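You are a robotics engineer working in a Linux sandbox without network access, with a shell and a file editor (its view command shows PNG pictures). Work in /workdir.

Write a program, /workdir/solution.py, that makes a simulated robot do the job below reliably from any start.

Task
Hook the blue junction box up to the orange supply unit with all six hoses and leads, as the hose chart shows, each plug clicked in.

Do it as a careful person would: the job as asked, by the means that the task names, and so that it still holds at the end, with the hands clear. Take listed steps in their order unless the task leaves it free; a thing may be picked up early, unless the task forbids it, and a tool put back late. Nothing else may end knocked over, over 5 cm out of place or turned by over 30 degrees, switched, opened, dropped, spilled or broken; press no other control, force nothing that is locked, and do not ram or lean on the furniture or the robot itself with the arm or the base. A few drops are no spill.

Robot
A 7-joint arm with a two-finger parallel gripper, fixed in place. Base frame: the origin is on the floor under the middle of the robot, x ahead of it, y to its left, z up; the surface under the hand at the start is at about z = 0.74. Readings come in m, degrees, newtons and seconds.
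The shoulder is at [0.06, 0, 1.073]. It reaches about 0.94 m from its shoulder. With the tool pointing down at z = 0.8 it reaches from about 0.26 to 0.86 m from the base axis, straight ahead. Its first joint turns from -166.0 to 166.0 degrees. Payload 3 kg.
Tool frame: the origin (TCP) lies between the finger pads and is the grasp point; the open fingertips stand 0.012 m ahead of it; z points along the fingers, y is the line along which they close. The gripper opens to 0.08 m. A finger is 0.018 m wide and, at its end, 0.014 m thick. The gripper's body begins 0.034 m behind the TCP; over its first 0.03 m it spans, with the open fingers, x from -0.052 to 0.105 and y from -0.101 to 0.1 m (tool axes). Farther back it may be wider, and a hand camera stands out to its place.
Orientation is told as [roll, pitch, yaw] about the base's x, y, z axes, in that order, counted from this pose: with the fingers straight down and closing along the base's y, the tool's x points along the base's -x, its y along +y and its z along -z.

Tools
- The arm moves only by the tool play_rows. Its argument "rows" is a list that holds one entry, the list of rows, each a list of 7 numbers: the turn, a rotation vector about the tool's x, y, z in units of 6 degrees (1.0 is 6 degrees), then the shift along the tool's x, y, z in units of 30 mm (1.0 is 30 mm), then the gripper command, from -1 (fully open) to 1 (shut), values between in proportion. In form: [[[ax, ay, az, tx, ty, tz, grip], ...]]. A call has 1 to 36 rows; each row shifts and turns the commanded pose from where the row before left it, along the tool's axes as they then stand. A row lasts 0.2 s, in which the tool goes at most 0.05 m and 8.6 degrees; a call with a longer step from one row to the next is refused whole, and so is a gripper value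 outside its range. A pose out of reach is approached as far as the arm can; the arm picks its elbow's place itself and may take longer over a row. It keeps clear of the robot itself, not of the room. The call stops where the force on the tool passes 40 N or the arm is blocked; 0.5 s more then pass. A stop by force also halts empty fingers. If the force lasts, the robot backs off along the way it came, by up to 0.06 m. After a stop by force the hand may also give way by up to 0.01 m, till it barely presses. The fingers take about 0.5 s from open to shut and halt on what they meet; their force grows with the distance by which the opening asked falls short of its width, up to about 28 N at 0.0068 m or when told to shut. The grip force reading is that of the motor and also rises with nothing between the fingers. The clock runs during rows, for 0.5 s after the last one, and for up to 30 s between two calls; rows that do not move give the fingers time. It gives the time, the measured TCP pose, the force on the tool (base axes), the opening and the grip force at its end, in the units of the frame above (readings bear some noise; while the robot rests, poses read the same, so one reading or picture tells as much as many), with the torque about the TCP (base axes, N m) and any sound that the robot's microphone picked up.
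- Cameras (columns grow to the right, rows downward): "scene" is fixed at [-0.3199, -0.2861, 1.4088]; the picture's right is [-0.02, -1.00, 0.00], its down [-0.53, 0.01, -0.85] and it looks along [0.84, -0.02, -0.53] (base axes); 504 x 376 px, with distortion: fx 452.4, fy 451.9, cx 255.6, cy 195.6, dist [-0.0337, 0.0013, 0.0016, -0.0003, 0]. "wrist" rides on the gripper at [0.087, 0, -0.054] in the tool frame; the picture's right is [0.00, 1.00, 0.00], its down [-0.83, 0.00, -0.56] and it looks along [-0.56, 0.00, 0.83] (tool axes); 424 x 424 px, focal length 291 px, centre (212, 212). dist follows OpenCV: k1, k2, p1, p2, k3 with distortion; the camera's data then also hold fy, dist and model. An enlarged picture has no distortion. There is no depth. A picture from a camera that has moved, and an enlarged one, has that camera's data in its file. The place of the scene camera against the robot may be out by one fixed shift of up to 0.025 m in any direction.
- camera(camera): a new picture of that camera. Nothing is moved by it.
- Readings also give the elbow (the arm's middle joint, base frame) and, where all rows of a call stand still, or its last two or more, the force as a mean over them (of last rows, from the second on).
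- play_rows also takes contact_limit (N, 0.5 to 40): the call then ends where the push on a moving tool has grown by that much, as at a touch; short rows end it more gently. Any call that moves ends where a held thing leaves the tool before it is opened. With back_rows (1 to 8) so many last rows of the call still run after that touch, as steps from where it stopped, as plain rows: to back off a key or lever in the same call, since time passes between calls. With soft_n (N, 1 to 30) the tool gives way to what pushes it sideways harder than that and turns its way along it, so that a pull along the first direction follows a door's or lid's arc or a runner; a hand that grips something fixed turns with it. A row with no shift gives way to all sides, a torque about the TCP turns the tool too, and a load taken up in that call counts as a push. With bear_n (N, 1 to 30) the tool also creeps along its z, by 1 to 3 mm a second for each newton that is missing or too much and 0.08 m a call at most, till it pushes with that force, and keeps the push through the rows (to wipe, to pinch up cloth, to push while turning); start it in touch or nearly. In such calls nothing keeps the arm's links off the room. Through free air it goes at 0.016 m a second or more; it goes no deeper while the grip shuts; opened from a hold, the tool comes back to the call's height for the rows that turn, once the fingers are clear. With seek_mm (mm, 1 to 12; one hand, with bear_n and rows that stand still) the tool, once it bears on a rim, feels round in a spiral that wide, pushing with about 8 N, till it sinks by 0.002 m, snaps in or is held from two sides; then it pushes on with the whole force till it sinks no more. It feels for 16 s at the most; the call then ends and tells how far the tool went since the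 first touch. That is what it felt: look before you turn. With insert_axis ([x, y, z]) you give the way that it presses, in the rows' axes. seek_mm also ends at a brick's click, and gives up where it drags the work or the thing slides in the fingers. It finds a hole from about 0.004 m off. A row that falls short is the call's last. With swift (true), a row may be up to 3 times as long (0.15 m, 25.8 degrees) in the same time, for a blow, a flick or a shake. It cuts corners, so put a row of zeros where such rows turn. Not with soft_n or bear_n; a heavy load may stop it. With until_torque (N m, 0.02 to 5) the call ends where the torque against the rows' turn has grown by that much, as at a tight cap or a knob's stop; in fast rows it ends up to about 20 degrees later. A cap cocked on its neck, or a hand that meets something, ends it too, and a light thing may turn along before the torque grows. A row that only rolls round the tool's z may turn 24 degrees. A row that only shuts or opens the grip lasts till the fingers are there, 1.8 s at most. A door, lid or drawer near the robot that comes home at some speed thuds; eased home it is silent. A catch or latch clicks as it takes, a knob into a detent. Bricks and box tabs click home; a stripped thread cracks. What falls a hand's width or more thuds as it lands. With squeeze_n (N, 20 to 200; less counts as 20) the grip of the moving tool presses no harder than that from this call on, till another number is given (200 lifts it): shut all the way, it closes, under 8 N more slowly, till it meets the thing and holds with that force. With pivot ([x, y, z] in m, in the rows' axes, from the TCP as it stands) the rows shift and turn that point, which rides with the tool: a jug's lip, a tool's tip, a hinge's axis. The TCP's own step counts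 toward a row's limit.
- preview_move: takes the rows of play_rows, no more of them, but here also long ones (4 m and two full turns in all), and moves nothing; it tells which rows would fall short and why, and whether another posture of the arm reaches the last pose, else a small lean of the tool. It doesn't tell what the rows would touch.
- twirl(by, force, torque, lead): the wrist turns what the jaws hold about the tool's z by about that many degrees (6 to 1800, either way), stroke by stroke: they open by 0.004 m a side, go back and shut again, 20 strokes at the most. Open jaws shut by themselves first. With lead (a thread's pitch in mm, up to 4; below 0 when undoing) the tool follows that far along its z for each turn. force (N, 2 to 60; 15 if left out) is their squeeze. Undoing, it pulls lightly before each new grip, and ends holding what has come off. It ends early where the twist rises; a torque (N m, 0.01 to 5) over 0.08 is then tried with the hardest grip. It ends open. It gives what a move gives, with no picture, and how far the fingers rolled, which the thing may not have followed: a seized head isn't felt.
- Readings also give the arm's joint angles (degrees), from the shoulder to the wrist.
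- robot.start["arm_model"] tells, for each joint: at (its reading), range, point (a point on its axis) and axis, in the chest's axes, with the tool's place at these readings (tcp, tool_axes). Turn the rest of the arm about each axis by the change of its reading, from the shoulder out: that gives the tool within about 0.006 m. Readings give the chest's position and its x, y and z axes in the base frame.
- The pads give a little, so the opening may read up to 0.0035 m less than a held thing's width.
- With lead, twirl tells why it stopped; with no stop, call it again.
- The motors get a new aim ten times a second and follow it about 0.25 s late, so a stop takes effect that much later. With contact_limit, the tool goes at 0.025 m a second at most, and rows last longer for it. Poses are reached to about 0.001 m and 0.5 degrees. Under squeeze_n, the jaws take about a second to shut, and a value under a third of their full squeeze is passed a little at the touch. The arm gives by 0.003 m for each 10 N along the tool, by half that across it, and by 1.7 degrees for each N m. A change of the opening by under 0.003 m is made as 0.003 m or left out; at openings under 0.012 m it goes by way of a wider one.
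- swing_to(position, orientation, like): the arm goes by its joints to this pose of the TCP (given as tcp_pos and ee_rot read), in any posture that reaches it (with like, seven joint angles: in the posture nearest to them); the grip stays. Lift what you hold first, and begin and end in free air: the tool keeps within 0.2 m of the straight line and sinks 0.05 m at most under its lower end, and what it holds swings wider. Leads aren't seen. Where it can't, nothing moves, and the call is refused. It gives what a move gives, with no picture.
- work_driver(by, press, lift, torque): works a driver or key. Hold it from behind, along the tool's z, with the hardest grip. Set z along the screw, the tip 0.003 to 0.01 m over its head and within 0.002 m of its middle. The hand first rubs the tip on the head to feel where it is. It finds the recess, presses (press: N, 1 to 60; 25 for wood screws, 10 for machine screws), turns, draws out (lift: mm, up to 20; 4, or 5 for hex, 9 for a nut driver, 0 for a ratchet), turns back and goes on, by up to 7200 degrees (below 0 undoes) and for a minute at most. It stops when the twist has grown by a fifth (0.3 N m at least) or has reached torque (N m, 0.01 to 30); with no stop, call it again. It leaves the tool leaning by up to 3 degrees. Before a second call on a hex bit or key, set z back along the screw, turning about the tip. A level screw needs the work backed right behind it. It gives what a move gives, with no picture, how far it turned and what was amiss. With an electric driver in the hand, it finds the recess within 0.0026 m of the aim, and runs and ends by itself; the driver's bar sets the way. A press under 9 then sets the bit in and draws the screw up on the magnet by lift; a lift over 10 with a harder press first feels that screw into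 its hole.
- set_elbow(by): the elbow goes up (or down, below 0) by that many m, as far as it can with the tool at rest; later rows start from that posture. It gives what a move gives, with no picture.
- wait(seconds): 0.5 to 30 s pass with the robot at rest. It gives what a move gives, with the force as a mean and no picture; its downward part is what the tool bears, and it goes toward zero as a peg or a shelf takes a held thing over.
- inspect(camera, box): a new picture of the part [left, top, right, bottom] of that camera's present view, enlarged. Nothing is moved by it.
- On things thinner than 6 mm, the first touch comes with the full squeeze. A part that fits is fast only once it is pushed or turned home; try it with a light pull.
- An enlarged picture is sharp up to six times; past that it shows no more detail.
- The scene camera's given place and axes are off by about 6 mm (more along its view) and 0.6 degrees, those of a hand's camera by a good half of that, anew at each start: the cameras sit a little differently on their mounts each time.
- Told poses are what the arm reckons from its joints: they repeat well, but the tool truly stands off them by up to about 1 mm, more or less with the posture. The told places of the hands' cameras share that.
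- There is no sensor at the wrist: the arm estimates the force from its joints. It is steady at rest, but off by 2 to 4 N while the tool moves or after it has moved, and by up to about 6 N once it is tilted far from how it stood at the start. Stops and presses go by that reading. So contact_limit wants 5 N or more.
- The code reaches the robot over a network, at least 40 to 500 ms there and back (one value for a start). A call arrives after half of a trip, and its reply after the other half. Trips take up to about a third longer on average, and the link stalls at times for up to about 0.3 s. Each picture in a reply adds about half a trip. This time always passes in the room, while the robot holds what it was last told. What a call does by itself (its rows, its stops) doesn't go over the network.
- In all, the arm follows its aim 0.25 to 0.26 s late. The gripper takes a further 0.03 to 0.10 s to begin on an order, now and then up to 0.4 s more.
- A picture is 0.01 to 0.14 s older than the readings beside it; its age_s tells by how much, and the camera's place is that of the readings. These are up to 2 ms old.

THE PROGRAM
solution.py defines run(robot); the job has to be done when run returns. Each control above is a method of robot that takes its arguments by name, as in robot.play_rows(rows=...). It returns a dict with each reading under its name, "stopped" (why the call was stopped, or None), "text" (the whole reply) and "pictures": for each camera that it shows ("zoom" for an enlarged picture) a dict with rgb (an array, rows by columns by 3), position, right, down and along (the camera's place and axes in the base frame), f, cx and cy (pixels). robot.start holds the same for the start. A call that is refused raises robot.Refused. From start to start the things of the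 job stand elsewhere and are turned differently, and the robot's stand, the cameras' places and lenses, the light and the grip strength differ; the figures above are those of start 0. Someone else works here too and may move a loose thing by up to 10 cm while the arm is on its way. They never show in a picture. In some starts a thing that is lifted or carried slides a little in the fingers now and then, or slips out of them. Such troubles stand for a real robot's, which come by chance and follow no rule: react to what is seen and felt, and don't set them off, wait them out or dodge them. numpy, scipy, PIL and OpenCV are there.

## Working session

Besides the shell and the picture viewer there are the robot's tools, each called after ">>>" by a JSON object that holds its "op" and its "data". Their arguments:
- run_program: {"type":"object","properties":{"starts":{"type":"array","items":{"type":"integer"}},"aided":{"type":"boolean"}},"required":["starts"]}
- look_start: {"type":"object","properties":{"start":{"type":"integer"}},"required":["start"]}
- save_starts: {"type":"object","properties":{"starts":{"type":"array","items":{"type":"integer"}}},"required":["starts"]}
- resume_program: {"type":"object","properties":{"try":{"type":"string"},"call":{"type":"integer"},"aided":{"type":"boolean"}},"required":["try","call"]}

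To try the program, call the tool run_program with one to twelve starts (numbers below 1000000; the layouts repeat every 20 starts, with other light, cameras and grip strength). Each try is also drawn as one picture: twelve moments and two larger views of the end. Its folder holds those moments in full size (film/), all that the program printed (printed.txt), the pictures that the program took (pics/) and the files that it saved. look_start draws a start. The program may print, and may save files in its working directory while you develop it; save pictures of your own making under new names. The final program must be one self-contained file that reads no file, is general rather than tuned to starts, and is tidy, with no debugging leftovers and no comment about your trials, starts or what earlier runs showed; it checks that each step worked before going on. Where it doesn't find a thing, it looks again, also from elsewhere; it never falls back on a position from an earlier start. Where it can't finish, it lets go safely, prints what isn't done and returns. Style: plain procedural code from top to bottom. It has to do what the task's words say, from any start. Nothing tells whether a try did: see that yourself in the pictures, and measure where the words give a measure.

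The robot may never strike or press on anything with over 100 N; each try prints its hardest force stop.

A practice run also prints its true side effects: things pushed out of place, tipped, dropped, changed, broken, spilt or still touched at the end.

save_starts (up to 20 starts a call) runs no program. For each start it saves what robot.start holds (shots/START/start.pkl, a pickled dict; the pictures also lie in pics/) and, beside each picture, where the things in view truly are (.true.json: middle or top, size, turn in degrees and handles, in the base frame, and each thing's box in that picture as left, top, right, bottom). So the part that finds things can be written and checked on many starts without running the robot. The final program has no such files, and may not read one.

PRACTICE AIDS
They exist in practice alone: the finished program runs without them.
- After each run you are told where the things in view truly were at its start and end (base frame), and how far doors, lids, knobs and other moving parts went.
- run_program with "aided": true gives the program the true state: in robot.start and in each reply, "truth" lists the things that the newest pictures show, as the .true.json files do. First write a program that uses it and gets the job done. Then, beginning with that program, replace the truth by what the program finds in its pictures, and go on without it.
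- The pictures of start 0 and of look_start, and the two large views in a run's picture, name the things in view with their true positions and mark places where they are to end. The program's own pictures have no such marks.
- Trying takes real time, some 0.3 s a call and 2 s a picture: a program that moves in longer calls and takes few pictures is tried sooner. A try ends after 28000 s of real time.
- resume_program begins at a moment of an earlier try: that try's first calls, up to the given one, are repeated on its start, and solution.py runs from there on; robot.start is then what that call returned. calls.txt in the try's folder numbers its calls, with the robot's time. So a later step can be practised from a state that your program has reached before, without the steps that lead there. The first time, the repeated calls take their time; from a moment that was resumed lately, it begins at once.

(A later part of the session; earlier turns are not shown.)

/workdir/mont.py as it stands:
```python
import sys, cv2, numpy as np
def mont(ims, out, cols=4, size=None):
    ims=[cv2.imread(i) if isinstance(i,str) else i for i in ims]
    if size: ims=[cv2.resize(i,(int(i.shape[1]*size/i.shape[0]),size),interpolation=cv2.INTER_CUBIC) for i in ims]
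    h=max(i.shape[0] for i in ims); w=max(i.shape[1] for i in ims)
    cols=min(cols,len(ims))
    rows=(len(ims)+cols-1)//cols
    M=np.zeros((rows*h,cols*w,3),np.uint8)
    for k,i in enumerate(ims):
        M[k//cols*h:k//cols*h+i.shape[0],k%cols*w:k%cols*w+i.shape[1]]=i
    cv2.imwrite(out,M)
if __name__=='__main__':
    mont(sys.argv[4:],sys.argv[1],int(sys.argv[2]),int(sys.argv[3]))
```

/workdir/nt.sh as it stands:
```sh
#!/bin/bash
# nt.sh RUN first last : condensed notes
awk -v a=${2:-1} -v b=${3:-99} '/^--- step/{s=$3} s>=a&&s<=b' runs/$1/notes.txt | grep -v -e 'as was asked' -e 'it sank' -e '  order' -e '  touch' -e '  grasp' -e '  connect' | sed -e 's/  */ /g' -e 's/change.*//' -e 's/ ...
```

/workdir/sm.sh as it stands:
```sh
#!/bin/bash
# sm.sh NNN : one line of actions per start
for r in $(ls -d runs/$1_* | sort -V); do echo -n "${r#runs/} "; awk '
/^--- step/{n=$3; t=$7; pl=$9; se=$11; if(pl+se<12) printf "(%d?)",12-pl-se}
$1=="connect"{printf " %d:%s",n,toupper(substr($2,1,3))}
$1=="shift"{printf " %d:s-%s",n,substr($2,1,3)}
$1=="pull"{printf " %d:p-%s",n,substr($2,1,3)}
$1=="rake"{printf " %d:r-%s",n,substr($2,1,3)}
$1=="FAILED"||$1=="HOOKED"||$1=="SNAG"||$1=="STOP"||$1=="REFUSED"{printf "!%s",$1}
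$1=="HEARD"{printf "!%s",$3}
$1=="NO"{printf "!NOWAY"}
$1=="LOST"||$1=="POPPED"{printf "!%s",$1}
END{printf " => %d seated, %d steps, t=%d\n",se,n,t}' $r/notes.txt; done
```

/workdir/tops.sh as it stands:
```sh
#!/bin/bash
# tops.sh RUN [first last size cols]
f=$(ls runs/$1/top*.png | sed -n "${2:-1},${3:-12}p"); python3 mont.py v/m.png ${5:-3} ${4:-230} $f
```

>>> {"op": "run_program", "data": {"starts": [100,101,102,103,104,105,106,107,108,109,110,111], "aided": true}}

```text
start 100: the program ran to its end; ended at 1588 s after 816 calls; force stops 0; side effects: none; picture: runs/015_start100/film.png
truly, at the start (base frame, m): white air hose middle [0.481, -0.281, 0.744]; white plug middle [0.655, -0.047, 0.748], turned -37.0 degrees; white plug middle [0.308, -0.515, 0.748], turned -37.0 degrees; yellow gas hose middle [0.477, -0.045, 0.744]; yellow plug middle [0.689, 0.155, 0.748], turned -46.0 degrees; yellow plug middle [0.267, -0.246, 0.748], turned -46.0 degrees; green control lead middle [0.596, -0.318, 0.746]; green plug middle [0.795, -0.107, 0.756], turned -32.0 degrees; green plug middle [0.386, -0.52, 0.75], turned -45.0 degrees; blue water hose middle [0.473, -0.119, 0.744]; blue plug middle [0.679, 0.087, 0.748], turned -45.0 degrees; blue plug middle [0.267, -0.326, 0.748], turned -45.0 degrees; red water hose middle [0.651, -0.217, 0.744]; red plug middle [0.883, -0.04, 0.748], turned -56.0 degrees; red plug middle [0.42, -0.396, 0.748], turned -52.0 degrees; black welding lead middle [0.506, -0.152, 0.745]
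truly, at the end (base frame, m): white air hose middle [0.648, -0.134, 0.777]; white plug middle [0.87, -0.043, 0.795], turned -133.0 degrees; white plug middle [0.555, -0.358, 0.795], turned 45.0 degrees; yellow gas hose middle [0.621, -0.107, 0.77]; yellow plug middle [0.83, -0.083, 0.795], turned -133.0 degrees; yellow plug middle [0.595, -0.319, 0.795], turned 45.0 degrees; green control lead middle [0.569, -0.213, 0.768]; green plug middle [0.789, -0.12, 0.795], turned -134.0 degrees; green plug middle [0.474, -0.435, 0.795], turned -136.0 degrees; blue water hose middle [0.541, -0.188, 0.773]; blue plug middle [0.752, -0.162, 0.795], turned -134.0 degrees; blue plug middle [0.516, -0.398, 0.795], turned 46.0 degrees; red water hose middle [0.487, -0.297, 0.775]; red plug middle [0.712, -0.202, 0.795], turned -135.0 degrees; red plug middle [0.397, -0.517, 0.795], turned -135.0 degrees; black welding lead middle [0.456, -0.262, 0.768]
seated 12
real 1399 steps 29 {'shift': 15, 'pull': 1}

start 101: the program ran to its end; ended at 2078 s after 965 calls; force stops 1, the hardest at 40 N; side effects: hk yellow a on the floor; hk yellow b on the floor; picture: runs/015_start101/film.png
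truly, at the start (base frame, m): white air hose middle [0.53, 0.197, 0.744]; white plug middle [0.534, 0.488, 0.748], turned -1.0 degrees; white plug middle [0.527, -0.094, 0.748], turned -1.0 degrees; yellow gas hose middle [0.364, 0.263, 0.744]; yellow plug middle [0.375, 0.554, 0.748], turned -2.0 degrees; yellow plug middle [0.354, -0.028, 0.748], turned -2.0 degrees; green control lead middle [0.607, 0.221, 0.746]; green plug middle [0.615, 0.511, 0.75], turned 0.0 degrees; green plug middle [0.615, -0.07, 0.751], turned 1.0 degrees; blue water hose middle [0.419, 0.2, 0.744]; blue plug middle [0.419, 0.492, 0.748], turned 0.0 degrees; blue plug middle [0.419, -0.092, 0.748], turned 0.0 degrees; red water hose middle [0.63, 0.088, 0.744]; red plug middle [0.632, 0.378, 0.748], turned 6.0 degrees; red plug middle [0.621, -0.202, 0.748], turned 0.0 degrees; black welding lead middle [0.465, 0.2, 0.745]
truly, at the end (base frame, m): white air hose middle [0.554, 0.312, 0.774]; white plug middle [0.646, 0.534, 0.794], turned -86.0 degrees; white plug middle [0.646, 0.089, 0.795], turned 90.0 degrees; green control lead middle [0.551, 0.2, 0.78]; green plug middle [0.643, 0.422, 0.795], turned 92.0 degrees; green plug middle [0.643, -0.022, 0.795], turned 88.0 degrees; blue water hose middle [0.515, 0.2, 0.776]; blue plug middle [0.646, 0.367, 0.795], turned -89.0 degrees; blue plug middle [0.646, 0.033, 0.795], turned 89.0 degrees; red water hose middle [0.554, 0.089, 0.772]; red plug middle [0.646, 0.31, 0.795], turned -87.0 degrees; red plug middle [0.646, -0.134, 0.795], turned 90.0 degrees; black welding lead middle [0.507, 0.088, 0.768]; black plug middle [0.642, 0.255, 0.794], turned -86.0 degrees; black plug middle [0.642, -0.079, 0.795], turned 91.0 degrees
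seated 10
real 1634 steps 34 {'shift': 19, 'FAILED': 3, 'pull': 2, 'NO WAY': 2, 'HOOKED': 3}

start 102: the program ran to its end; ended at 2007 s after 913 calls; force stops 0; side effects: none; picture: runs/015_start102/film.png
truly, at the start (base frame, m): white air hose middle [0.554, 0.263, 0.744]; white plug middle [0.578, 0.553, 0.748], turned -5.0 degrees; white plug middle [0.53, -0.027, 0.748], turned -5.0 degrees; yellow gas hose middle [0.362, 0.249, 0.744]; yellow plug middle [0.356, 0.54, 0.748], turned 1.0 degrees; yellow plug middle [0.368, -0.042, 0.748], turned 1.0 degrees; green control lead middle [0.613, 0.15, 0.744]; green plug middle [0.604, 0.442, 0.75], turned 1.0 degrees; green plug middle [0.629, -0.142, 0.75], turned 6.0 degrees; blue water hose middle [0.413, 0.218, 0.744]; blue plug middle [0.414, 0.51, 0.748], turned 0.0 degrees; blue plug middle [0.414, -0.073, 0.748], turned 0.0 degrees; red water hose middle [0.641, 0.297, 0.744]; red plug middle [0.629, 0.588, 0.748], turned 0.0 degrees; red plug middle [0.656, 0.006, 0.748], turned 2.0 degrees; black welding lead middle [0.465, 0.25, 0.745]
truly, at the end (base frame, m): white air hose middle [0.55, 0.36, 0.776]; white plug middle [0.646, 0.585, 0.795], turned -89.0 degrees; white plug middle [0.646, 0.14, 0.795], turned -91.0 degrees; yellow gas hose middle [0.514, 0.362, 0.772]; yellow plug middle [0.646, 0.529, 0.795], turned -88.0 degrees; yellow plug middle [0.646, 0.195, 0.795], turned 90.0 degrees; green control lead middle [0.55, 0.248, 0.774]; green plug middle [0.643, 0.473, 0.795], turned -89.0 degrees; green plug middle [0.643, 0.028, 0.795], turned 89.0 degrees; blue water hose middle [0.4, 0.356, 0.744]; blue plug middle [0.424, 0.646, 0.748], turned -10.0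 degrees; blue plug middle [0.399, 0.065, 0.748], turned 1.0 degrees; red water hose middle [0.556, 0.137, 0.776]; red plug middle [0.646, 0.36, 0.795], turned 92.0 degrees; red plug middle [0.646, -0.084, 0.795], turned 88.0 degrees; black welding lead middle [0.507, 0.137, 0.77]
seated 10
real 1546 steps 34 {'shift': 22, 'rake': 1, 'pull': 1}

start 103: the program ran to its end; ended at 1819 s after 948 calls; force stops 2, the hardest at 40 N; side effects: none; picture: runs/015_start103/film.png
truly, at the start (base frame, m): white air hose middle [0.641, 0.134, 0.747]; white plug middle [0.674, 0.412, 0.748], turned 4.0 degrees; white plug middle [0.489, -0.098, 0.75], turned -57.0 degrees; yellow gas hose middle [0.433, 0.151, 0.744]; yellow plug middle [0.456, 0.441, 0.748], turned -4.0 degrees; yellow plug middle [0.411, -0.139, 0.748], turned -4.0 degrees; green control lead middle [0.665, 0.016, 0.744]; green plug middle [0.645, 0.307, 0.75], turned 3.0 degrees; green plug middle [0.678, -0.275, 0.75], turned -2.0 degrees; blue water hose middle [0.466, 0.066, 0.744]; blue plug middle [0.466, 0.358, 0.748], turned 0.0 degrees; blue plug middle [0.469, -0.225, 0.748], turned 3.0 degrees; red water hose middle [0.57, -0.013, 0.744]; red plug middle [0.609, 0.276, 0.748], turned -8.0 degrees; red plug middle [0.53, -0.301, 0.748], turned -8.0 degrees; black welding lead middle [0.515, 0.1, 0.745]
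truly, at the end (base frame, m): white air hose middle [0.604, 0.21, 0.774]; white plug middle [0.696, 0.434, 0.795], turned -88.0 degrees; white plug middle [0.696, -0.011, 0.795], turned -91.0 degrees; yellow gas hose middle [0.566, 0.212, 0.768]; yellow plug middle [0.696, 0.379, 0.795], turned -88.0 degrees; yellow plug middle [0.696, 0.045, 0.795], turned 91.0 degrees; green control lead middle [0.599, 0.099, 0.773]; green plug middle [0.693, 0.323, 0.795], turned -89.0 degrees; green plug middle [0.693, -0.123, 0.795], turned 90.0 degrees; blue water hose middle [0.509, 0.094, 0.757]; blue plug middle [0.696, 0.267, 0.795], turned -89.0 degrees; blue plug middle [0.434, -0.178, 0.748], turned -5.0 degrees; red water hose middle [0.601, -0.01, 0.776]; red plug middle [0.696, 0.21, 0.795], turned -88.0 degrees; red plug middle [0.696, -0.234, 0.795], turned 90.0 degrees; black welding lead middle [0.558, -0.013, 0.768]
seated 11
real 1457 steps 34 {'shift': 17, 'pull': 3, 'FAILED': 3}

start 104: the program ran to its end; ended at 1538 s after 799 calls; force stops 2, the hardest at 40 N; side effects: none; picture: runs/015_start104/film.png
truly, at the start (base frame, m): white air hose middle [0.527, -0.293, 0.744]; white plug middle [0.732, -0.087, 0.748], turned -46.0 degrees; white plug middle [0.324, -0.502, 0.748], turned -44.0 degrees; yellow gas hose middle [0.335, -0.252, 0.744]; yellow plug middle [0.542, -0.048, 0.748], turned -45.0 degrees; yellow plug middle [0.128, -0.457, 0.748], turned -45.0 degrees; green control lead middle [0.529, -0.442, 0.745]; green plug middle [0.74, -0.241, 0.75], turned -52.0 degrees; green plug middle [0.327, -0.653, 0.75], turned -47.0 degrees; blue water hose middle [0.562, -0.193, 0.744]; blue plug middle [0.787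, -0.01, 0.748], turned -42.0 degrees; blue plug middle [0.317, -0.348, 0.748], turned -57.0 degrees; red water hose middle [0.451, -0.414, 0.744]; red plug middle [0.664, -0.214, 0.748], turned -47.0 degrees; red plug middle [0.238, -0.612, 0.748], turned -47.0 degrees; black welding lead middle [0.472, -0.26, 0.747]
truly, at the end (base frame, m): white air hose middle [0.611, -0.239, 0.776]; white plug middle [0.834, -0.15, 0.794], turned -128.0 degrees; white plug middle [0.52, -0.464, 0.795], turned 45.0 degrees; yellow gas hose middle [0.584, -0.215, 0.77]; yellow plug middle [0.795, -0.189, 0.795], turned -133.0 degrees; yellow plug middle [0.559, -0.425, 0.795], turned 44.0 degrees; green control lead middle [0.529, -0.319, 0.768]; green plug middle [0.753, -0.227, 0.794], turned -133.0 degrees; green plug middle [0.438, -0.541, 0.795], turned -136.0 degrees; blue water hose middle [0.505, -0.294, 0.772]; blue plug middle [0.716, -0.269, 0.795], turned -135.0 degrees; blue plug middle [0.48, -0.504, 0.795], turned 46.0 degrees; red water hose middle [0.454, -0.402, 0.778]; red plug middle [0.676, -0.309, 0.795], turned 47.0 degrees; red plug middle [0.362, -0.623, 0.795], turned 44.0 degrees; black welding lead middle [0.42, -0.368, 0.767]
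seated 12
real 1325 steps 28 {'shift': 12, 'pull': 2, 'FAILED': 1}

start 105: the program ran to its end; ended at 1510 s after 791 calls; force stops 0; side effects: none; picture: runs/015_start105/film.png
truly, at the start (base frame, m): white air hose middle [0.569, 0.039, 0.744]; white plug middle [0.607, 0.325, 0.748], turned 0.0 degrees; white plug middle [0.528, -0.247, 0.748], turned 1.0 degrees; yellow gas hose middle [0.471, 0.167, 0.744]; yellow plug middle [0.466, 0.458, 0.748], turned 1.0 degrees; yellow plug middle [0.476, -0.124, 0.748], turned 1.0 degrees; green control lead middle [0.72, 0.19, 0.744]; green plug middle [0.704, 0.482, 0.75], turned 3.0 degrees; green plug middle [0.735, -0.101, 0.75], turned 3.0 degrees; blue water hose middle [0.557, 0.027, 0.745]; blue plug middle [0.518, 0.315, 0.748], turned 8.0 degrees; blue plug middle [0.6, -0.261, 0.748], turned 9.0 degrees; red water hose middle [0.657, 0.129, 0.744]; red plug middle [0.659, 0.42, 0.748], turned -1.0 degrees; red plug middle [0.653, -0.163, 0.748], turned -1.0 degrees; black welding lead middle [0.552, 0.15, 0.748]
truly, at the end (base frame, m): white air hose middle [0.652, 0.265, 0.777]; white plug middle [0.746, 0.484, 0.795], turned -88.0 degrees; white plug middle [0.746, 0.04, 0.795], turned 88.0 degrees; yellow gas hose middle [0.616, 0.266, 0.77]; yellow plug middle [0.746, 0.429, 0.794], turned -87.0 degrees; yellow plug middle [0.746, 0.095, 0.795], turned 90.0 degrees; green control lead middle [0.649, 0.152, 0.768]; green plug middle [0.742, 0.372, 0.795], turned -87.0 degrees; green plug middle [0.742, -0.071, 0.795], turned 87.0 degrees; blue water hose middle [0.615, 0.142, 0.769]; blue plug middle [0.746, 0.317, 0.795], turned -89.0 degrees; blue plug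 middle [0.746, -0.017, 0.795], turned -92.0 degrees; red water hose middle [0.653, 0.039, 0.774]; red plug middle [0.746, 0.26, 0.795], turned -88.0 degrees; red plug middle [0.746, -0.184, 0.795], turned 90.0 degrees; black welding lead middle [0.619, 0.055, 0.773]
seated 12
real 1335 steps 28 {'shift': 13, 'pull': 2}

start 106: the program ran to its end; ended at 1446 s after 738 calls; force stops 1, the hardest at 40 N; side effects: none; picture: runs/015_start106/film.png
truly, at the start (base frame, m): white air hose middle [0.563, 0.2, 0.744]; white plug middle [0.563, 0.491, 0.748], turned 0.0 degrees; white plug middle [0.563, -0.091, 0.748], turned 0.0 degrees; yellow gas hose middle [0.411, 0.175, 0.744]; yellow plug middle [0.408, 0.466, 0.748], turned 1.0 degrees; yellow plug middle [0.414, -0.116, 0.748], turned 1.0 degrees; green control lead middle [0.677, 0.127, 0.744]; green plug middle [0.69, 0.419, 0.75], turned -3.0 degrees; green plug middle [0.664, -0.165, 0.75], turned -3.0 degrees; blue water hose middle [0.467, 0.209, 0.744]; blue plug middle [0.466, 0.501, 0.748], turned 0.0 degrees; blue plug middle [0.469, -0.082, 0.748], turned 0.0 degrees; red water hose middle [0.617, 0.156, 0.744]; red plug middle [0.615, 0.448, 0.748], turned 0.0 degrees; red plug middle [0.617, -0.135, 0.748], turned 0.0 degrees; black welding lead middle [0.515, 0.2, 0.745]
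truly, at the end (base frame, m): white air hose middle [0.601, 0.314, 0.776]; white plug middle [0.696, 0.534, 0.795], turned -87.0 degrees; white plug middle [0.696, 0.09, 0.795], turned 89.0 degrees; yellow gas hose middle [0.565, 0.312, 0.77]; yellow plug middle [0.696, 0.479, 0.795], turned -88.0 degrees; yellow plug middle [0.696, 0.145, 0.795], turned 89.0 degrees; green control lead middle [0.604, 0.2, 0.773]; green plug middle [0.693, 0.422, 0.795], turned 92.0 degrees; green plug middle [0.693, -0.022, 0.795], turned 88.0 degrees; blue water hose middle [0.565, 0.201, 0.772]; blue plug middle [0.696, 0.367, 0.795], turned -89.0 degrees; blue plug middle [0.696, 0.033, 0.795], turned 89.0 degrees; red water hose middle [0.602, 0.089, 0.771]; red plug middle [0.696, 0.311, 0.795], turned -89.0 degrees; red plug middle [0.696, -0.134, 0.795], turned -93.0 degrees; black welding lead middle [0.557, 0.087, 0.767]
seated 12
real 1190 steps 25 {'shift': 10, 'pull': 1, 'NO WAY': 1, 'FAILED': 1}

start 107: the program ran to its end; ended at 1933 s after 955 calls; force stops 1, the hardest at 40 N; side effects: none; picture: runs/015_start107/film.png
truly, at the start (base frame, m): white air hose middle [0.574, 0.296, 0.744]; white plug middle [0.583, 0.587, 0.748], turned -2.0 degrees; white plug middle [0.565, 0.005, 0.748], turned -2.0 degrees; yellow gas hose middle [0.423, 0.231, 0.744]; yellow plug middle [0.429, 0.522, 0.748], turned -1.0 degrees; yellow plug middle [0.417, -0.06, 0.748], turned -1.0 degrees; green control lead middle [0.646, 0.157, 0.746]; green plug middle [0.62, 0.449, 0.75], turned 3.0 degrees; green plug middle [0.668, -0.133, 0.75], turned 3.0 degrees; blue water hose middle [0.469, 0.25, 0.744]; blue plug middle [0.469, 0.542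, 0.748], turned 0.0 degrees; blue plug middle [0.469, -0.042, 0.748], turned 0.0 degrees; red water hose middle [0.645, 0.313, 0.744]; red plug middle [0.681, 0.603, 0.748], turned -5.0 degrees; red plug middle [0.612, 0.024, 0.748], turned -3.0 degrees; black welding lead middle [0.515, 0.25, 0.745]
truly, at the end (base frame, m): white air hose middle [0.603, 0.364, 0.773]; white plug middle [0.696, 0.584, 0.795], turned -86.0 degrees; white plug middle [0.696, 0.14, 0.795], turned 90.0 degrees; yellow gas hose middle [0.565, 0.364, 0.769]; yellow plug middle [0.696, 0.529, 0.794], turned -87.0 degrees; yellow plug middle [0.696, 0.195, 0.795], turned 89.0 degrees; green control lead middle [0.6, 0.248, 0.776]; green plug middle [0.693, 0.472, 0.795], turned -88.0 degrees; green plug middle [0.693, 0.028, 0.795], turned -91.0 degrees; blue water hose middle [0.517, 0.239, 0.759]; blue plug middle [0.696, 0.417, 0.795], turned -90.0 degrees; blue plug middle [0.454, -0.037, 0.748], turned -3.0 degrees; red water hose middle [0.6, 0.14, 0.778]; red plug middle [0.696, 0.36, 0.795], turned -87.0 degrees; red plug middle [0.696, -0.084, 0.795], turned 90.0 degrees; black welding lead middle [0.554, 0.136, 0.77]
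seated 11
real 1563 steps 34 {'shift': 17, 'pull': 5, 'FAILED': 1}

start 108: the program ran to its end; ended at 1183 s after 620 calls; force stops 0; side effects: none; picture: runs/015_start108/film.png
truly, at the start (base frame, m): white air hose middle [0.571, 0.153, 0.744]; white plug middle [0.566, 0.444, 0.748], turned 1.0 degrees; white plug middle [0.577, -0.138, 0.748], turned 1.0 degrees; yellow gas hose middle [0.409, 0.211, 0.744]; yellow plug middle [0.409, 0.502, 0.748], turned 0.0 degrees; yellow plug middle [0.409, -0.08, 0.748], turned 0.0 degrees; green control lead middle [0.665, 0.059, 0.744]; green plug middle [0.691, 0.35, 0.75], turned -5.0 degrees; green plug middle [0.638, -0.232, 0.75], turned -5.0 degrees; blue water hose middle [0.468, 0.15, 0.744]; blue plug middle [0.469, 0.442, 0.748], turned 0.0 degrees; blue plug middle [0.469, -0.141, 0.748], turned 0.0 degrees; red water hose middle [0.619, 0.189, 0.744]; red plug middle [0.616, 0.481, 0.748], turned 1.0 degrees; red plug middle [0.622, -0.102, 0.748], turned 1.0 degrees; black welding lead middle [0.515, 0.15, 0.745]
truly, at the end (base frame, m): white air hose middle [0.603, 0.264, 0.774]; white plug middle [0.696, 0.484, 0.794], turned -85.0 degrees; yellow gas hose middle [0.565, 0.261, 0.771]; yellow plug middle [0.696, 0.429, 0.795], turned -89.0 degrees; green control lead middle [0.601, 0.149, 0.77]; green plug middle [0.692, 0.372, 0.795], turned 91.0 degrees; green plug middle [0.693, -0.072, 0.795], turned 90.0 degrees; blue water hose middle [0.565, 0.15, 0.774]; blue plug middle [0.696, 0.317, 0.795], turned -90.0 degrees; blue plug middle [0.696, -0.017, 0.795], turned 90.0 degrees; red water hose middle [0.602, 0.039, 0.774]; red plug middle [0.696, 0.261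, 0.795], turned -89.0 degrees; red plug middle [0.697, -0.184, 0.795], turned -91.0 degrees; black welding lead middle [0.557, 0.038, 0.769]; black plug middle [0.692, -0.128, 0.795], turned 90.0 degrees
seated 12
real 1000 steps 21 {'shift': 5, 'pull': 3}

start 109: the program ran to its end; ended at 1478 s after 721 calls; force stops 0; side effects: none; picture: runs/015_start109/film.png
truly, at the start (base frame, m): white air hose middle [0.563, 0.175, 0.744]; white plug middle [0.564, 0.466, 0.748], turned 0.0 degrees; white plug middle [0.563, -0.116, 0.748], turned 0.0 degrees; yellow gas hose middle [0.414, 0.245, 0.744]; yellow plug middle [0.4, 0.536, 0.748], turned 3.0 degrees; yellow plug middle [0.429, -0.045, 0.748], turned 3.0 degrees; green control lead middle [0.672, 0.081, 0.745]; green plug middle [0.698, 0.372, 0.751], turned -7.0 degrees; green plug middle [0.645, -0.209, 0.75], turned -2.0 degrees; blue water hose middle [0.473, 0.15, 0.744]; blue plug middle [0.471, 0.442, 0.748], turned 1.0 degrees; blue plug middle [0.476, -0.141, 0.748], turned 0.0 degrees; red water hose middle [0.643, 0.181, 0.745]; red plug middle [0.63, 0.471, 0.748], turned 4.0 degrees; red plug middle [0.686, -0.105, 0.748], turned 14.0 degrees; black welding lead middle [0.516, 0.276, 0.745]
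truly, at the end (base frame, m): white air hose middle [0.603, 0.311, 0.778]; white plug middle [0.696, 0.534, 0.795], turned 92.0 degrees; white plug middle [0.696, 0.09, 0.795], turned -91.0 degrees; yellow gas hose middle [0.564, 0.311, 0.773]; yellow plug middle [0.696, 0.479, 0.795], turned -89.0 degrees; yellow plug middle [0.696, 0.145, 0.795], turned 89.0 degrees; green control lead middle [0.599, 0.2, 0.77]; green plug middle [0.693, 0.423, 0.795], turned -89.0 degrees; green plug middle [0.693, -0.022, 0.795], turned 91.0 degrees; blue water hose middle [0.564, 0.201, 0.774]; blue plug middle [0.695, 0.367, 0.794], turned -86.0 degrees; blue plug middle [0.696, 0.033, 0.795], turned 92.0 degrees; red water hose middle [0.602, 0.088, 0.778]; red plug middle [0.696, 0.311, 0.795], turned -89.0 degrees; red plug middle [0.696, -0.134, 0.795], turned 90.0 degrees; black welding lead middle [0.557, 0.088, 0.769]
seated 12
real 1274 steps 25 {'shift': 11, 'pull': 1}

start 110: the program ran to its end; ended at 1596 s after 735 calls; force stops 1, the hardest at 40 N; side effects: none; picture: runs/015_start110/film.png
truly, at the start (base frame, m): white air hose middle [0.605, -0.18, 0.744]; white plug middle [0.81, 0.026, 0.748], turned -45.0 degrees; white plug middle [0.4, -0.387, 0.748], turned -45.0 degrees; yellow gas hose middle [0.482, -0.114, 0.744]; yellow plug middle [0.675, 0.104, 0.748], turned -42.0 degrees; yellow plug middle [0.289, -0.332, 0.748], turned -42.0 degrees; green control lead middle [0.692, -0.285, 0.744]; green plug middle [0.906, -0.087, 0.75], turned -49.0 degrees; green plug middle [0.484, -0.49, 0.75], turned -46.0 degrees; blue water hose middle [0.505, -0.194, 0.744]; blue plug middle [0.688, 0.033, 0.748], turned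 -40.0 degrees; blue plug middle [0.311, -0.41, 0.748], turned -44.0 degrees; red water hose middle [0.651, -0.223, 0.744]; red plug middle [0.857, -0.016, 0.748], turned -45.0 degrees; red plug middle [0.445, -0.429, 0.748], turned -45.0 degrees; black welding lead middle [0.441, -0.22, 0.747]
truly, at the end (base frame, m): white air hose middle [0.68, -0.172, 0.78]; white plug middle [0.905, -0.079, 0.795], turned 49.0 degrees; yellow gas hose middle [0.655, -0.144, 0.773]; yellow plug middle [0.866, -0.118, 0.795], turned -135.0 degrees; green control lead middle [0.6, -0.248, 0.771]; green plug middle [0.824, -0.156, 0.795], turned -132.0 degrees; blue water hose middle [0.576, -0.223, 0.774]; blue plug middle [0.787, -0.198, 0.795], turned -135.0 degrees; red water hose middle [0.526, -0.328, 0.778]; red plug middle [0.747, -0.237, 0.795], turned 45.0 degrees; black welding lead middle [0.492, -0.297, 0.768]; black plug middle [0.705, -0.274, 0.795], turned -134.0 degrees
seated 12
real 1290 steps 25 {'shift': 10, 'pull': 1, 'FAILED': 1}

start 111: the program ran to its end; ended at 1889 s after 963 calls; force stops 2, the hardest at 40 N; side effects: none; picture: runs/015_start111/film.png
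truly, at the start (base frame, m): white air hose middle [0.612, 0.128, 0.744]; white plug middle [0.615, 0.419, 0.748], turned -1.0 degrees; white plug middle [0.608, -0.163, 0.748], turned -1.0 degrees; yellow gas hose middle [0.463, 0.153, 0.744]; yellow plug middle [0.462, 0.444, 0.748], turned 0.0 degrees; yellow plug middle [0.464, -0.138, 0.748], turned 0.0 degrees; green control lead middle [0.725, 0.048, 0.744]; green plug middle [0.712, 0.34, 0.75], turned 3.0 degrees; green plug middle [0.74, -0.244, 0.75], turned 7.0 degrees; blue water hose middle [0.559, 0.244, 0.744]; blue plug middle [0.618, 0.529, 0.748], turned -12.0 degrees; blue plug middle [0.501, -0.041, 0.748], turned -11.0 degrees; red water hose middle [0.692, 0.157, 0.744]; red plug middle [0.703, 0.449, 0.748], turned -2.0 degrees; red plug middle [0.679, -0.134, 0.748], turned -2.0 degrees; black welding lead middle [0.561, 0.094, 0.747]
truly, at the end (base frame, m): white air hose middle [0.652, 0.26, 0.78]; white plug middle [0.746, 0.484, 0.794], turned 95.0 degrees; white plug middle [0.746, 0.04, 0.795], turned -91.0 degrees; yellow gas hose middle [0.614, 0.26, 0.773]; yellow plug middle [0.746, 0.429, 0.795], turned -90.0 degrees; yellow plug middle [0.746, 0.095, 0.795], turned 88.0 degrees; green control lead middle [0.651, 0.151, 0.778]; green plug middle [0.743, 0.373, 0.795], turned -90.0 degrees; green plug middle [0.743, -0.072, 0.794], turned -91.0 degrees; blue water hose middle [0.578, 0.237, 0.744]; blue plug middle [0.589, 0.525, 0.748], turned 5.0 degrees; blue plug middle [0.497, -0.038, 0.748], turned -24.0 degrees; red water hose middle [0.652, 0.04, 0.773]; red plug middle [0.746, 0.26, 0.795], turned -87.0 degrees; red plug middle [0.746, -0.184, 0.795], turned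 90.0 degrees; black welding lead middle [0.606, 0.038, 0.768]
seated 10
real 1514 steps 34 {'shift': 19, 'pull': 1, 'FAILED': 4}
```

```bash
cd /workdir && ./sm.sh 015 | sed 's/015_start//'
```

```text
100  1:s-red 2:s-red 3:s-gre 4:GRE 5:s-gre 6:s-gre 7:s-whi 8:s-gre 9:s-gre 10:s-gre 11:s-gre 12:GRE 13:RED 14:s-red 15:RED 16:WHI 17:WHI 18:s-bla 19:BLA 20:p-bla 21:s-bla 22:BLA 23:YEL 24:s-yel 25:s-yel 26:YEL 27:BLU 28:BLU => 12 seated, 29 steps, t=1587
101  1:s-whi 2:s-whi 3:s-gre 4:s-gre 5:s-red 6:RED!FAILED 7:s-red 8:RED 9:s-red 10:RED 11:p-gre 12:s-gre 13:s-gre 14:GRE!STOP!FAILED 15:s-gre 16:s-whi 17:WHI 18:s-whi 19:s-whi 20:s-whi 21:s-whi 22:s-whi 23:WHI 24:GRE 25:s-gre 26:GRE!NOWAY 27:p-bla 28:BLA 29:s-bla 30:BLA 31:YEL!STOP!FAILED!NOWAY 32:s-yel!thud,!HOOKED!HOOKED!HOOKED(2?) 33:BLU(2?) 34:BLU => 9 seated, 34 steps, t=2040
102  1:s-whi 2:s-whi 3:s-gre 4:s-gre 5:s-gre 6:r-red 7:s-red 8:RED 9:s-red 10:RED 11:GRE 12:s-gre 13:s-gre 14:s-gre 15:GRE 16:s-whi 17:p-whi 18:s-whi 19:WHI 20:s-whi 21:WHI 22:BLA 23:BLA 24:YEL 25:s-yel 26:s-yel 27:s-yel 28:s-yel 29:s-yel 30:s-yel 31:YEL 32:s-blu 33:s-blu 34:s-blu => 10 seated, 34 steps, t=1972
103  1:s-red 2:s-gre 3:p-gre 4:s-gre 5:s-whi 6:WHI 7:s-whi 8:s-whi 9:s-whi 10:WHI 11:p-gre 12:s-gre 13:s-gre 14:GRE!STOP!thud!FAILED 15:s-gre 16:GRE 17:s-gre 18:GRE 19:p-red!STOP 20:s-red 21:RED 22:s-red 23:s-red 24:s-red(1?) 25:RED 26:BLA 27:BLA 28:YEL 29:YEL 30:BLU!STOP!STOP!thud!FAILED 31:s-blu 32:BLU!STOP!FAILED 33:s-blu 34:BLU => 10 seated, 34 steps, t=1784
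104  1:s-whi 2:s-whi 3:s-red!STOP 4:s-red 5:p-gre 6:s-gre 7:GRE 8:s-gre 9:s-gre 10:s-red 11:GRE 12:RED!STOP!FAILED 13:s-red 14:s-red 15:RED 16:RED 17:WHI 18:p-whi 19:WHI 20:BLA 21:BLA 22:YEL 23:s-yel 24:YEL 25:s-blu 26:BLU 27:BLU => 12 seated, 28 steps, t=1537
105  1:s-red 2:s-red 3:p-gre 4:s-gre 5:GRE 6:s-gre 7:GRE 8:RED 9:p-red 10:s-red 11:s-red 12:s-whi 13:s-bla(1?) 14:s-whi 15:s-red 16:s-red 17:RED 18:WHI 19:s-whi 20:s-whi 21:WHI 22:BLA 23:BLA 24:YEL 25:YEL 26:BLU 27:BLU => 12 seated, 28 steps, t=1510
106  1:s-red(1?) 2:s-red!STOP 3:p-gre 4:s-gre 5:GRE 6:s-gre 7:GRE 8:RED 9:RED 10:s-whi 11:s-whi!NOWAY 12:WHI 13:s-whi 14:WHI 15:s-bla 16:BLA 17:s-bla 18:BLA 19:YEL!FAILED 20:s-yel 21:YEL 22:YEL 23:BLU 24:BLU => 12 seated, 25 steps, t=1446
107  1:s-gre 2:s-red 3:s-gre 4:p-red 5:p-red 6:WHI!STOP 7:s-whi 8:WHI 9:p-red(1?) 10:s-red(1?) 11:s-gre(1?) 12:GRE(1?) 13:GRE(1?) 14:RED 15:s-red 16:s-red 17:s-red 18:RED 19:s-bla 20:BLA 21:p-bla 22:s-bla 23:BLA!FAILED 24:s-bla 25:BLA 26:YEL 27:s-yel 28:s-yel 29:s-yel 30:s-yel 31:p-yel 32:s-yel 33:YEL 34:BLU => 10 seated, 34 steps, t=1896
108  1:s-red 2:s-red 3:s-whi 4:p-gre 5:p-gre(1?) 6:s-gre 7:GRE 8:p-gre 9:GRE 10:WHI 11:WHI 12:RED 13:RED 14:BLA 15:s-bla 16:BLA 17:YEL 18:YEL 19:BLU 20:BLU => 12 seated, 21 steps, t=1182
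109  1:s-gre 2:s-red 3:s-red 4:s-gre 5:s-gre 6:s-gre 7:GRE 8:p-gre 9:s-gre 10:GRE 11:s-whi 12:s-whi 13:WHI 14:WHI 15:s-red 16:RED 17:RED 18:BLA 19:s-bla 20:BLA 21:YEL 22:YEL 23:BLU 24:BLU => 12 seated, 25 steps, t=1477
110  1:s-red 2:s-red 3:p-gre 4:s-gre 5:GRE 6:s-gre 7:GRE 8:RED 9:s-red 10:s-red 11:s-red 12:s-red 13:RED 14:WHI 15:WHI 16:BLA!STOP!STOP!FAILED 17:s-bla 18:BLA 19:s-bla 20:BLA 21:YEL 22:YEL 23:BLU 24:BLU => 12 seated, 25 steps, t=1595
111  1:s-red 2:s-red!STOP 3:s-red 4:s-gre 5:s-gre 6:s-whi 7:GRE!STOP 8:s-gre 9:s-gre 10:s-whi 11:s-gre 12:s-gre 13:GRE 14:RED 15:RED 16:s-whi 17:WHI 18:p-whi 19:s-whi 20:WHI 21:BLA 22:s-bla 23:BLA!STOP!thud!FAILED 24:s-bla 25:BLA!STOP!FAILED 26:s-bla 27:BLA 28:YEL!STOP!FAILED 29:s-yel 30:YEL!FAILED 31:s-yel 32:YEL 33:YEL 34:s-blu => 10 seated, 34 steps, t=1843
```

```bash
cd /workdir && grep -h -e STOP -e HEARD runs/015_*/notes.txt | cut -c1-130; ./nt.sh 015_start102 24 34 | grep -v -e hose -e plans -e '^ down' | cut -c1-220; ./tops.sh 015_start102 23 34 200 3
```

```text
  STOP 387 play_rows stopped in row 4: the held thing left the tool; the commanded pose is now the me [-1.9, 4.6, -0.1]
  STOP 861 play_rows stopped in row 1: the force on the tool passed its limit at 40 N (the readings a [-3.7, 2.3, -1.9]
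  HEARD 889 thud, thud, thud
  STOP 372 play_rows stopped in row 6: the held thing left the tool; the commanded pose is now the me [0.9, -3.1, 0.0]
  HEARD 372 thud
  STOP 508 play_rows stopped in row 6: the force on the tool passed its limit at 40 N (the readings a [1.1, -1.5, 0.7]
  STOP 836 play_rows stopped in row 6: the force on the tool passed its limit at 40 N (the readings a [0.6, -1.3, 0.5]
  STOP 838 play_rows stopped in row 6: the held thing left the tool; the commanded pose is now the me [-1.8, -1.4, -0.2]
  HEARD 838 thud
  STOP 890 play_rows stopped in row 4: the held thing left the tool; the commanded pose is now the me [-1.4, -1.4, -0.3]
  STOP 89 play_rows stopped in row 1: the force on the tool passed its limit at 40 N (the readings a [0.7, 0.6, 0.7]
  STOP 327 play_rows stopped in row 1: the force on the tool passed its limit at 40 N (the readings a [1.2, -0.4, 1.1]
  STOP 61 play_rows stopped in row 1: the force on the tool passed its limit at 40 N (the readings a [-1.8, 0.8, 1.4]
  STOP 161 swing_to the force on the tool passed its limit at 40 N (the readings are from after the  [0.6, 1.1, 0.5]
  STOP 464 play_rows stopped in row 6: the force on the tool passed its limit at 40 N (the readings a [0.6, 1.7, -0.8]
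  STOP 466 play_rows stopped in row 4: the held thing left the tool; the commanded pose is now the me [0.1, -0.9, -0.6]
  STOP 60 play_rows stopped in row 1: the force on the tool passed its limit at 40 N (the readings a [-0.6, 1.1, 0.7]
  STOP 185 play_rows stopped in row 1: the force on the tool passed its limit at 40 N (the readings a [-1.5, 0.3, 2.6]
  STOP 639 play_rows stopped in row 7: the held thing left the tool; the commanded pose is now the me [-1.0, 1.3, 0.1]
  HEARD 639 thud
  STOP 691 play_rows stopped in row 4: the held thing left the tool; the commanded pose is now the me [0.8, 0.7, 0.9]
  STOP 777 play_rows stopped in row 4: the held thing left the tool; the commanded pose is now the me [-0.5, 0.4, -0.1]
--- step 24 call 658 t 1431.4 plugs 4 seated 8
 target supply yellow [-0.307 0.305 0.009 82.379 0. ]
 close [-0.308 0.306 0.009 82.906 0.128] 0.6138 
 seek [1.008 0.47 0.587] [-2.1, 0.2, -0.3] snap
--- step 25 call 691 t 1494.5 plugs 3 seated 9
 shift yellow [ -0.311 -0.182 0.009 260.644 0. ] step=7 p=[-0.3 -0.113 0.018] yaw=25.77 skew=-58 tilt=25 flip=180 opening=0.05523 to [-0.254 -0.053 0.017] [ -0.234 -0.121 0.009 286.281 0. ]
--- step 26 call 714 t 1545.4 plugs 3 seated 9
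 shift yellow [ -0.311 -0.183 0.009 260.501 0. ] step=9 p=[-0.298 -0.094 0.017] yaw=17.23 skew=-65 tilt=25 flip=180 opening=0.08 to [-0.246 -0.064 0.017] [ -0.238 -0.153 0.009 274.305 0. ]
 pinch 0.0055
--- step 27 call 738 t 1609.8 plugs 3 seated 9
 shift yellow [ -0.239 -0.156 0.009 273.779 0. ] step=7 p=[-0.245 -0.086 0.015] yaw=98.39 skew=0 tilt=8 flip=180 opening=0.014 to [-0.283 -0.071 0.015] [ -0.256 -0.136 0.009 292.224 0. ]
 pinch 0.005
--- step 28 call 762 t 1668.6 plugs 3 seated 9
 shift yellow [ -0.247 -0.136 0.009 286.77 0. ] step=7 p=[-0.268 -0.069 0.019] yaw=64.42 skew=-48 tilt=25 flip=180 opening=0.04988 to [-0.312 -0.099 0.017] [ -0.305 -0.168 0.009 275.551 -0. ]
 pinch 0.0053
--- step 29 call 786 t 1725.7 plugs 3 seated 9
 shift yellow [ -0.325 -0.164 0.009 259.667 0. ] step=8 p=[-0.311 -0.085 0.014] yaw=63.98 skew=-20 tilt=8 flip=180 opening=0.02784 to [-0.265 -0.13 0.015] [ -0.259 -0.21 0.009 274.267 0. ]
 pinch 0.0051
--- step 30 call 811 t 1784.1 plugs 3 seated 9
 shift yellow [ -0.268 -0.202 0.009 262.009 0. ] step=9 p=[-0.257 -0.113 0.014] yaw=-36.04 skew=58 tilt=8 flip=0 opening=0.06655 to [-0.265 -0.053 0.015] [ -0.241 -0.139 0.009 284.562 0. ]
 pinch 0.0051
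--- step 31 call 835 t 1839.5 plugs 3 seated 9
 target junction yellow [ -0.243 -0.135 0.009 287.562 0. ]
 close [ -0.243 -0.135 0.009 288.47 0.132] 0.5939 
 seek [-0.167 -0.285 0.837] [-1.1, 0.7, -0.1] snap
--- step 32 call 868 t 1901.3 plugs 2 seated 10
 shift blue [ -0.32 -0.218 0.009 258.403 0. ] step=7 p=[-0.307 -0.149 0.015] yaw=-78.39 skew=20 tilt=8 flip=0 opening=0.02784 to [-0.273 -0.149 0.015] [ -0.274 -0.219 0.009 268.243 0. ]
--- step 33 call 885 t 1936.7 plugs 2 seated 10
 shift blue [ -0.32 -0.218 0.009 258.325 0. ] step=7 p=[-0.306 -0.149 0.015] yaw=-78.41 skew=20 tilt=8 flip=0 opening=0.02784 to [-0.272 -0.164 0.015] [ -0.274 -0.234 0.009 268.515 0. ]
--- step 34 call 902 t 1972.5 plugs 2 seated 10
 shift blue [ -0.32 -0.218 0.009 258.335 0. ] step=7 p=[-0.307 -0.149 0.016] yaw=-78.57 skew=20 tilt=16 flip=0 opening=0.02784 to [-0.267 -0.134 0.016] [ -0.267 -0.204 0.009 269.655 0. ]
 pinch 0.0051
```

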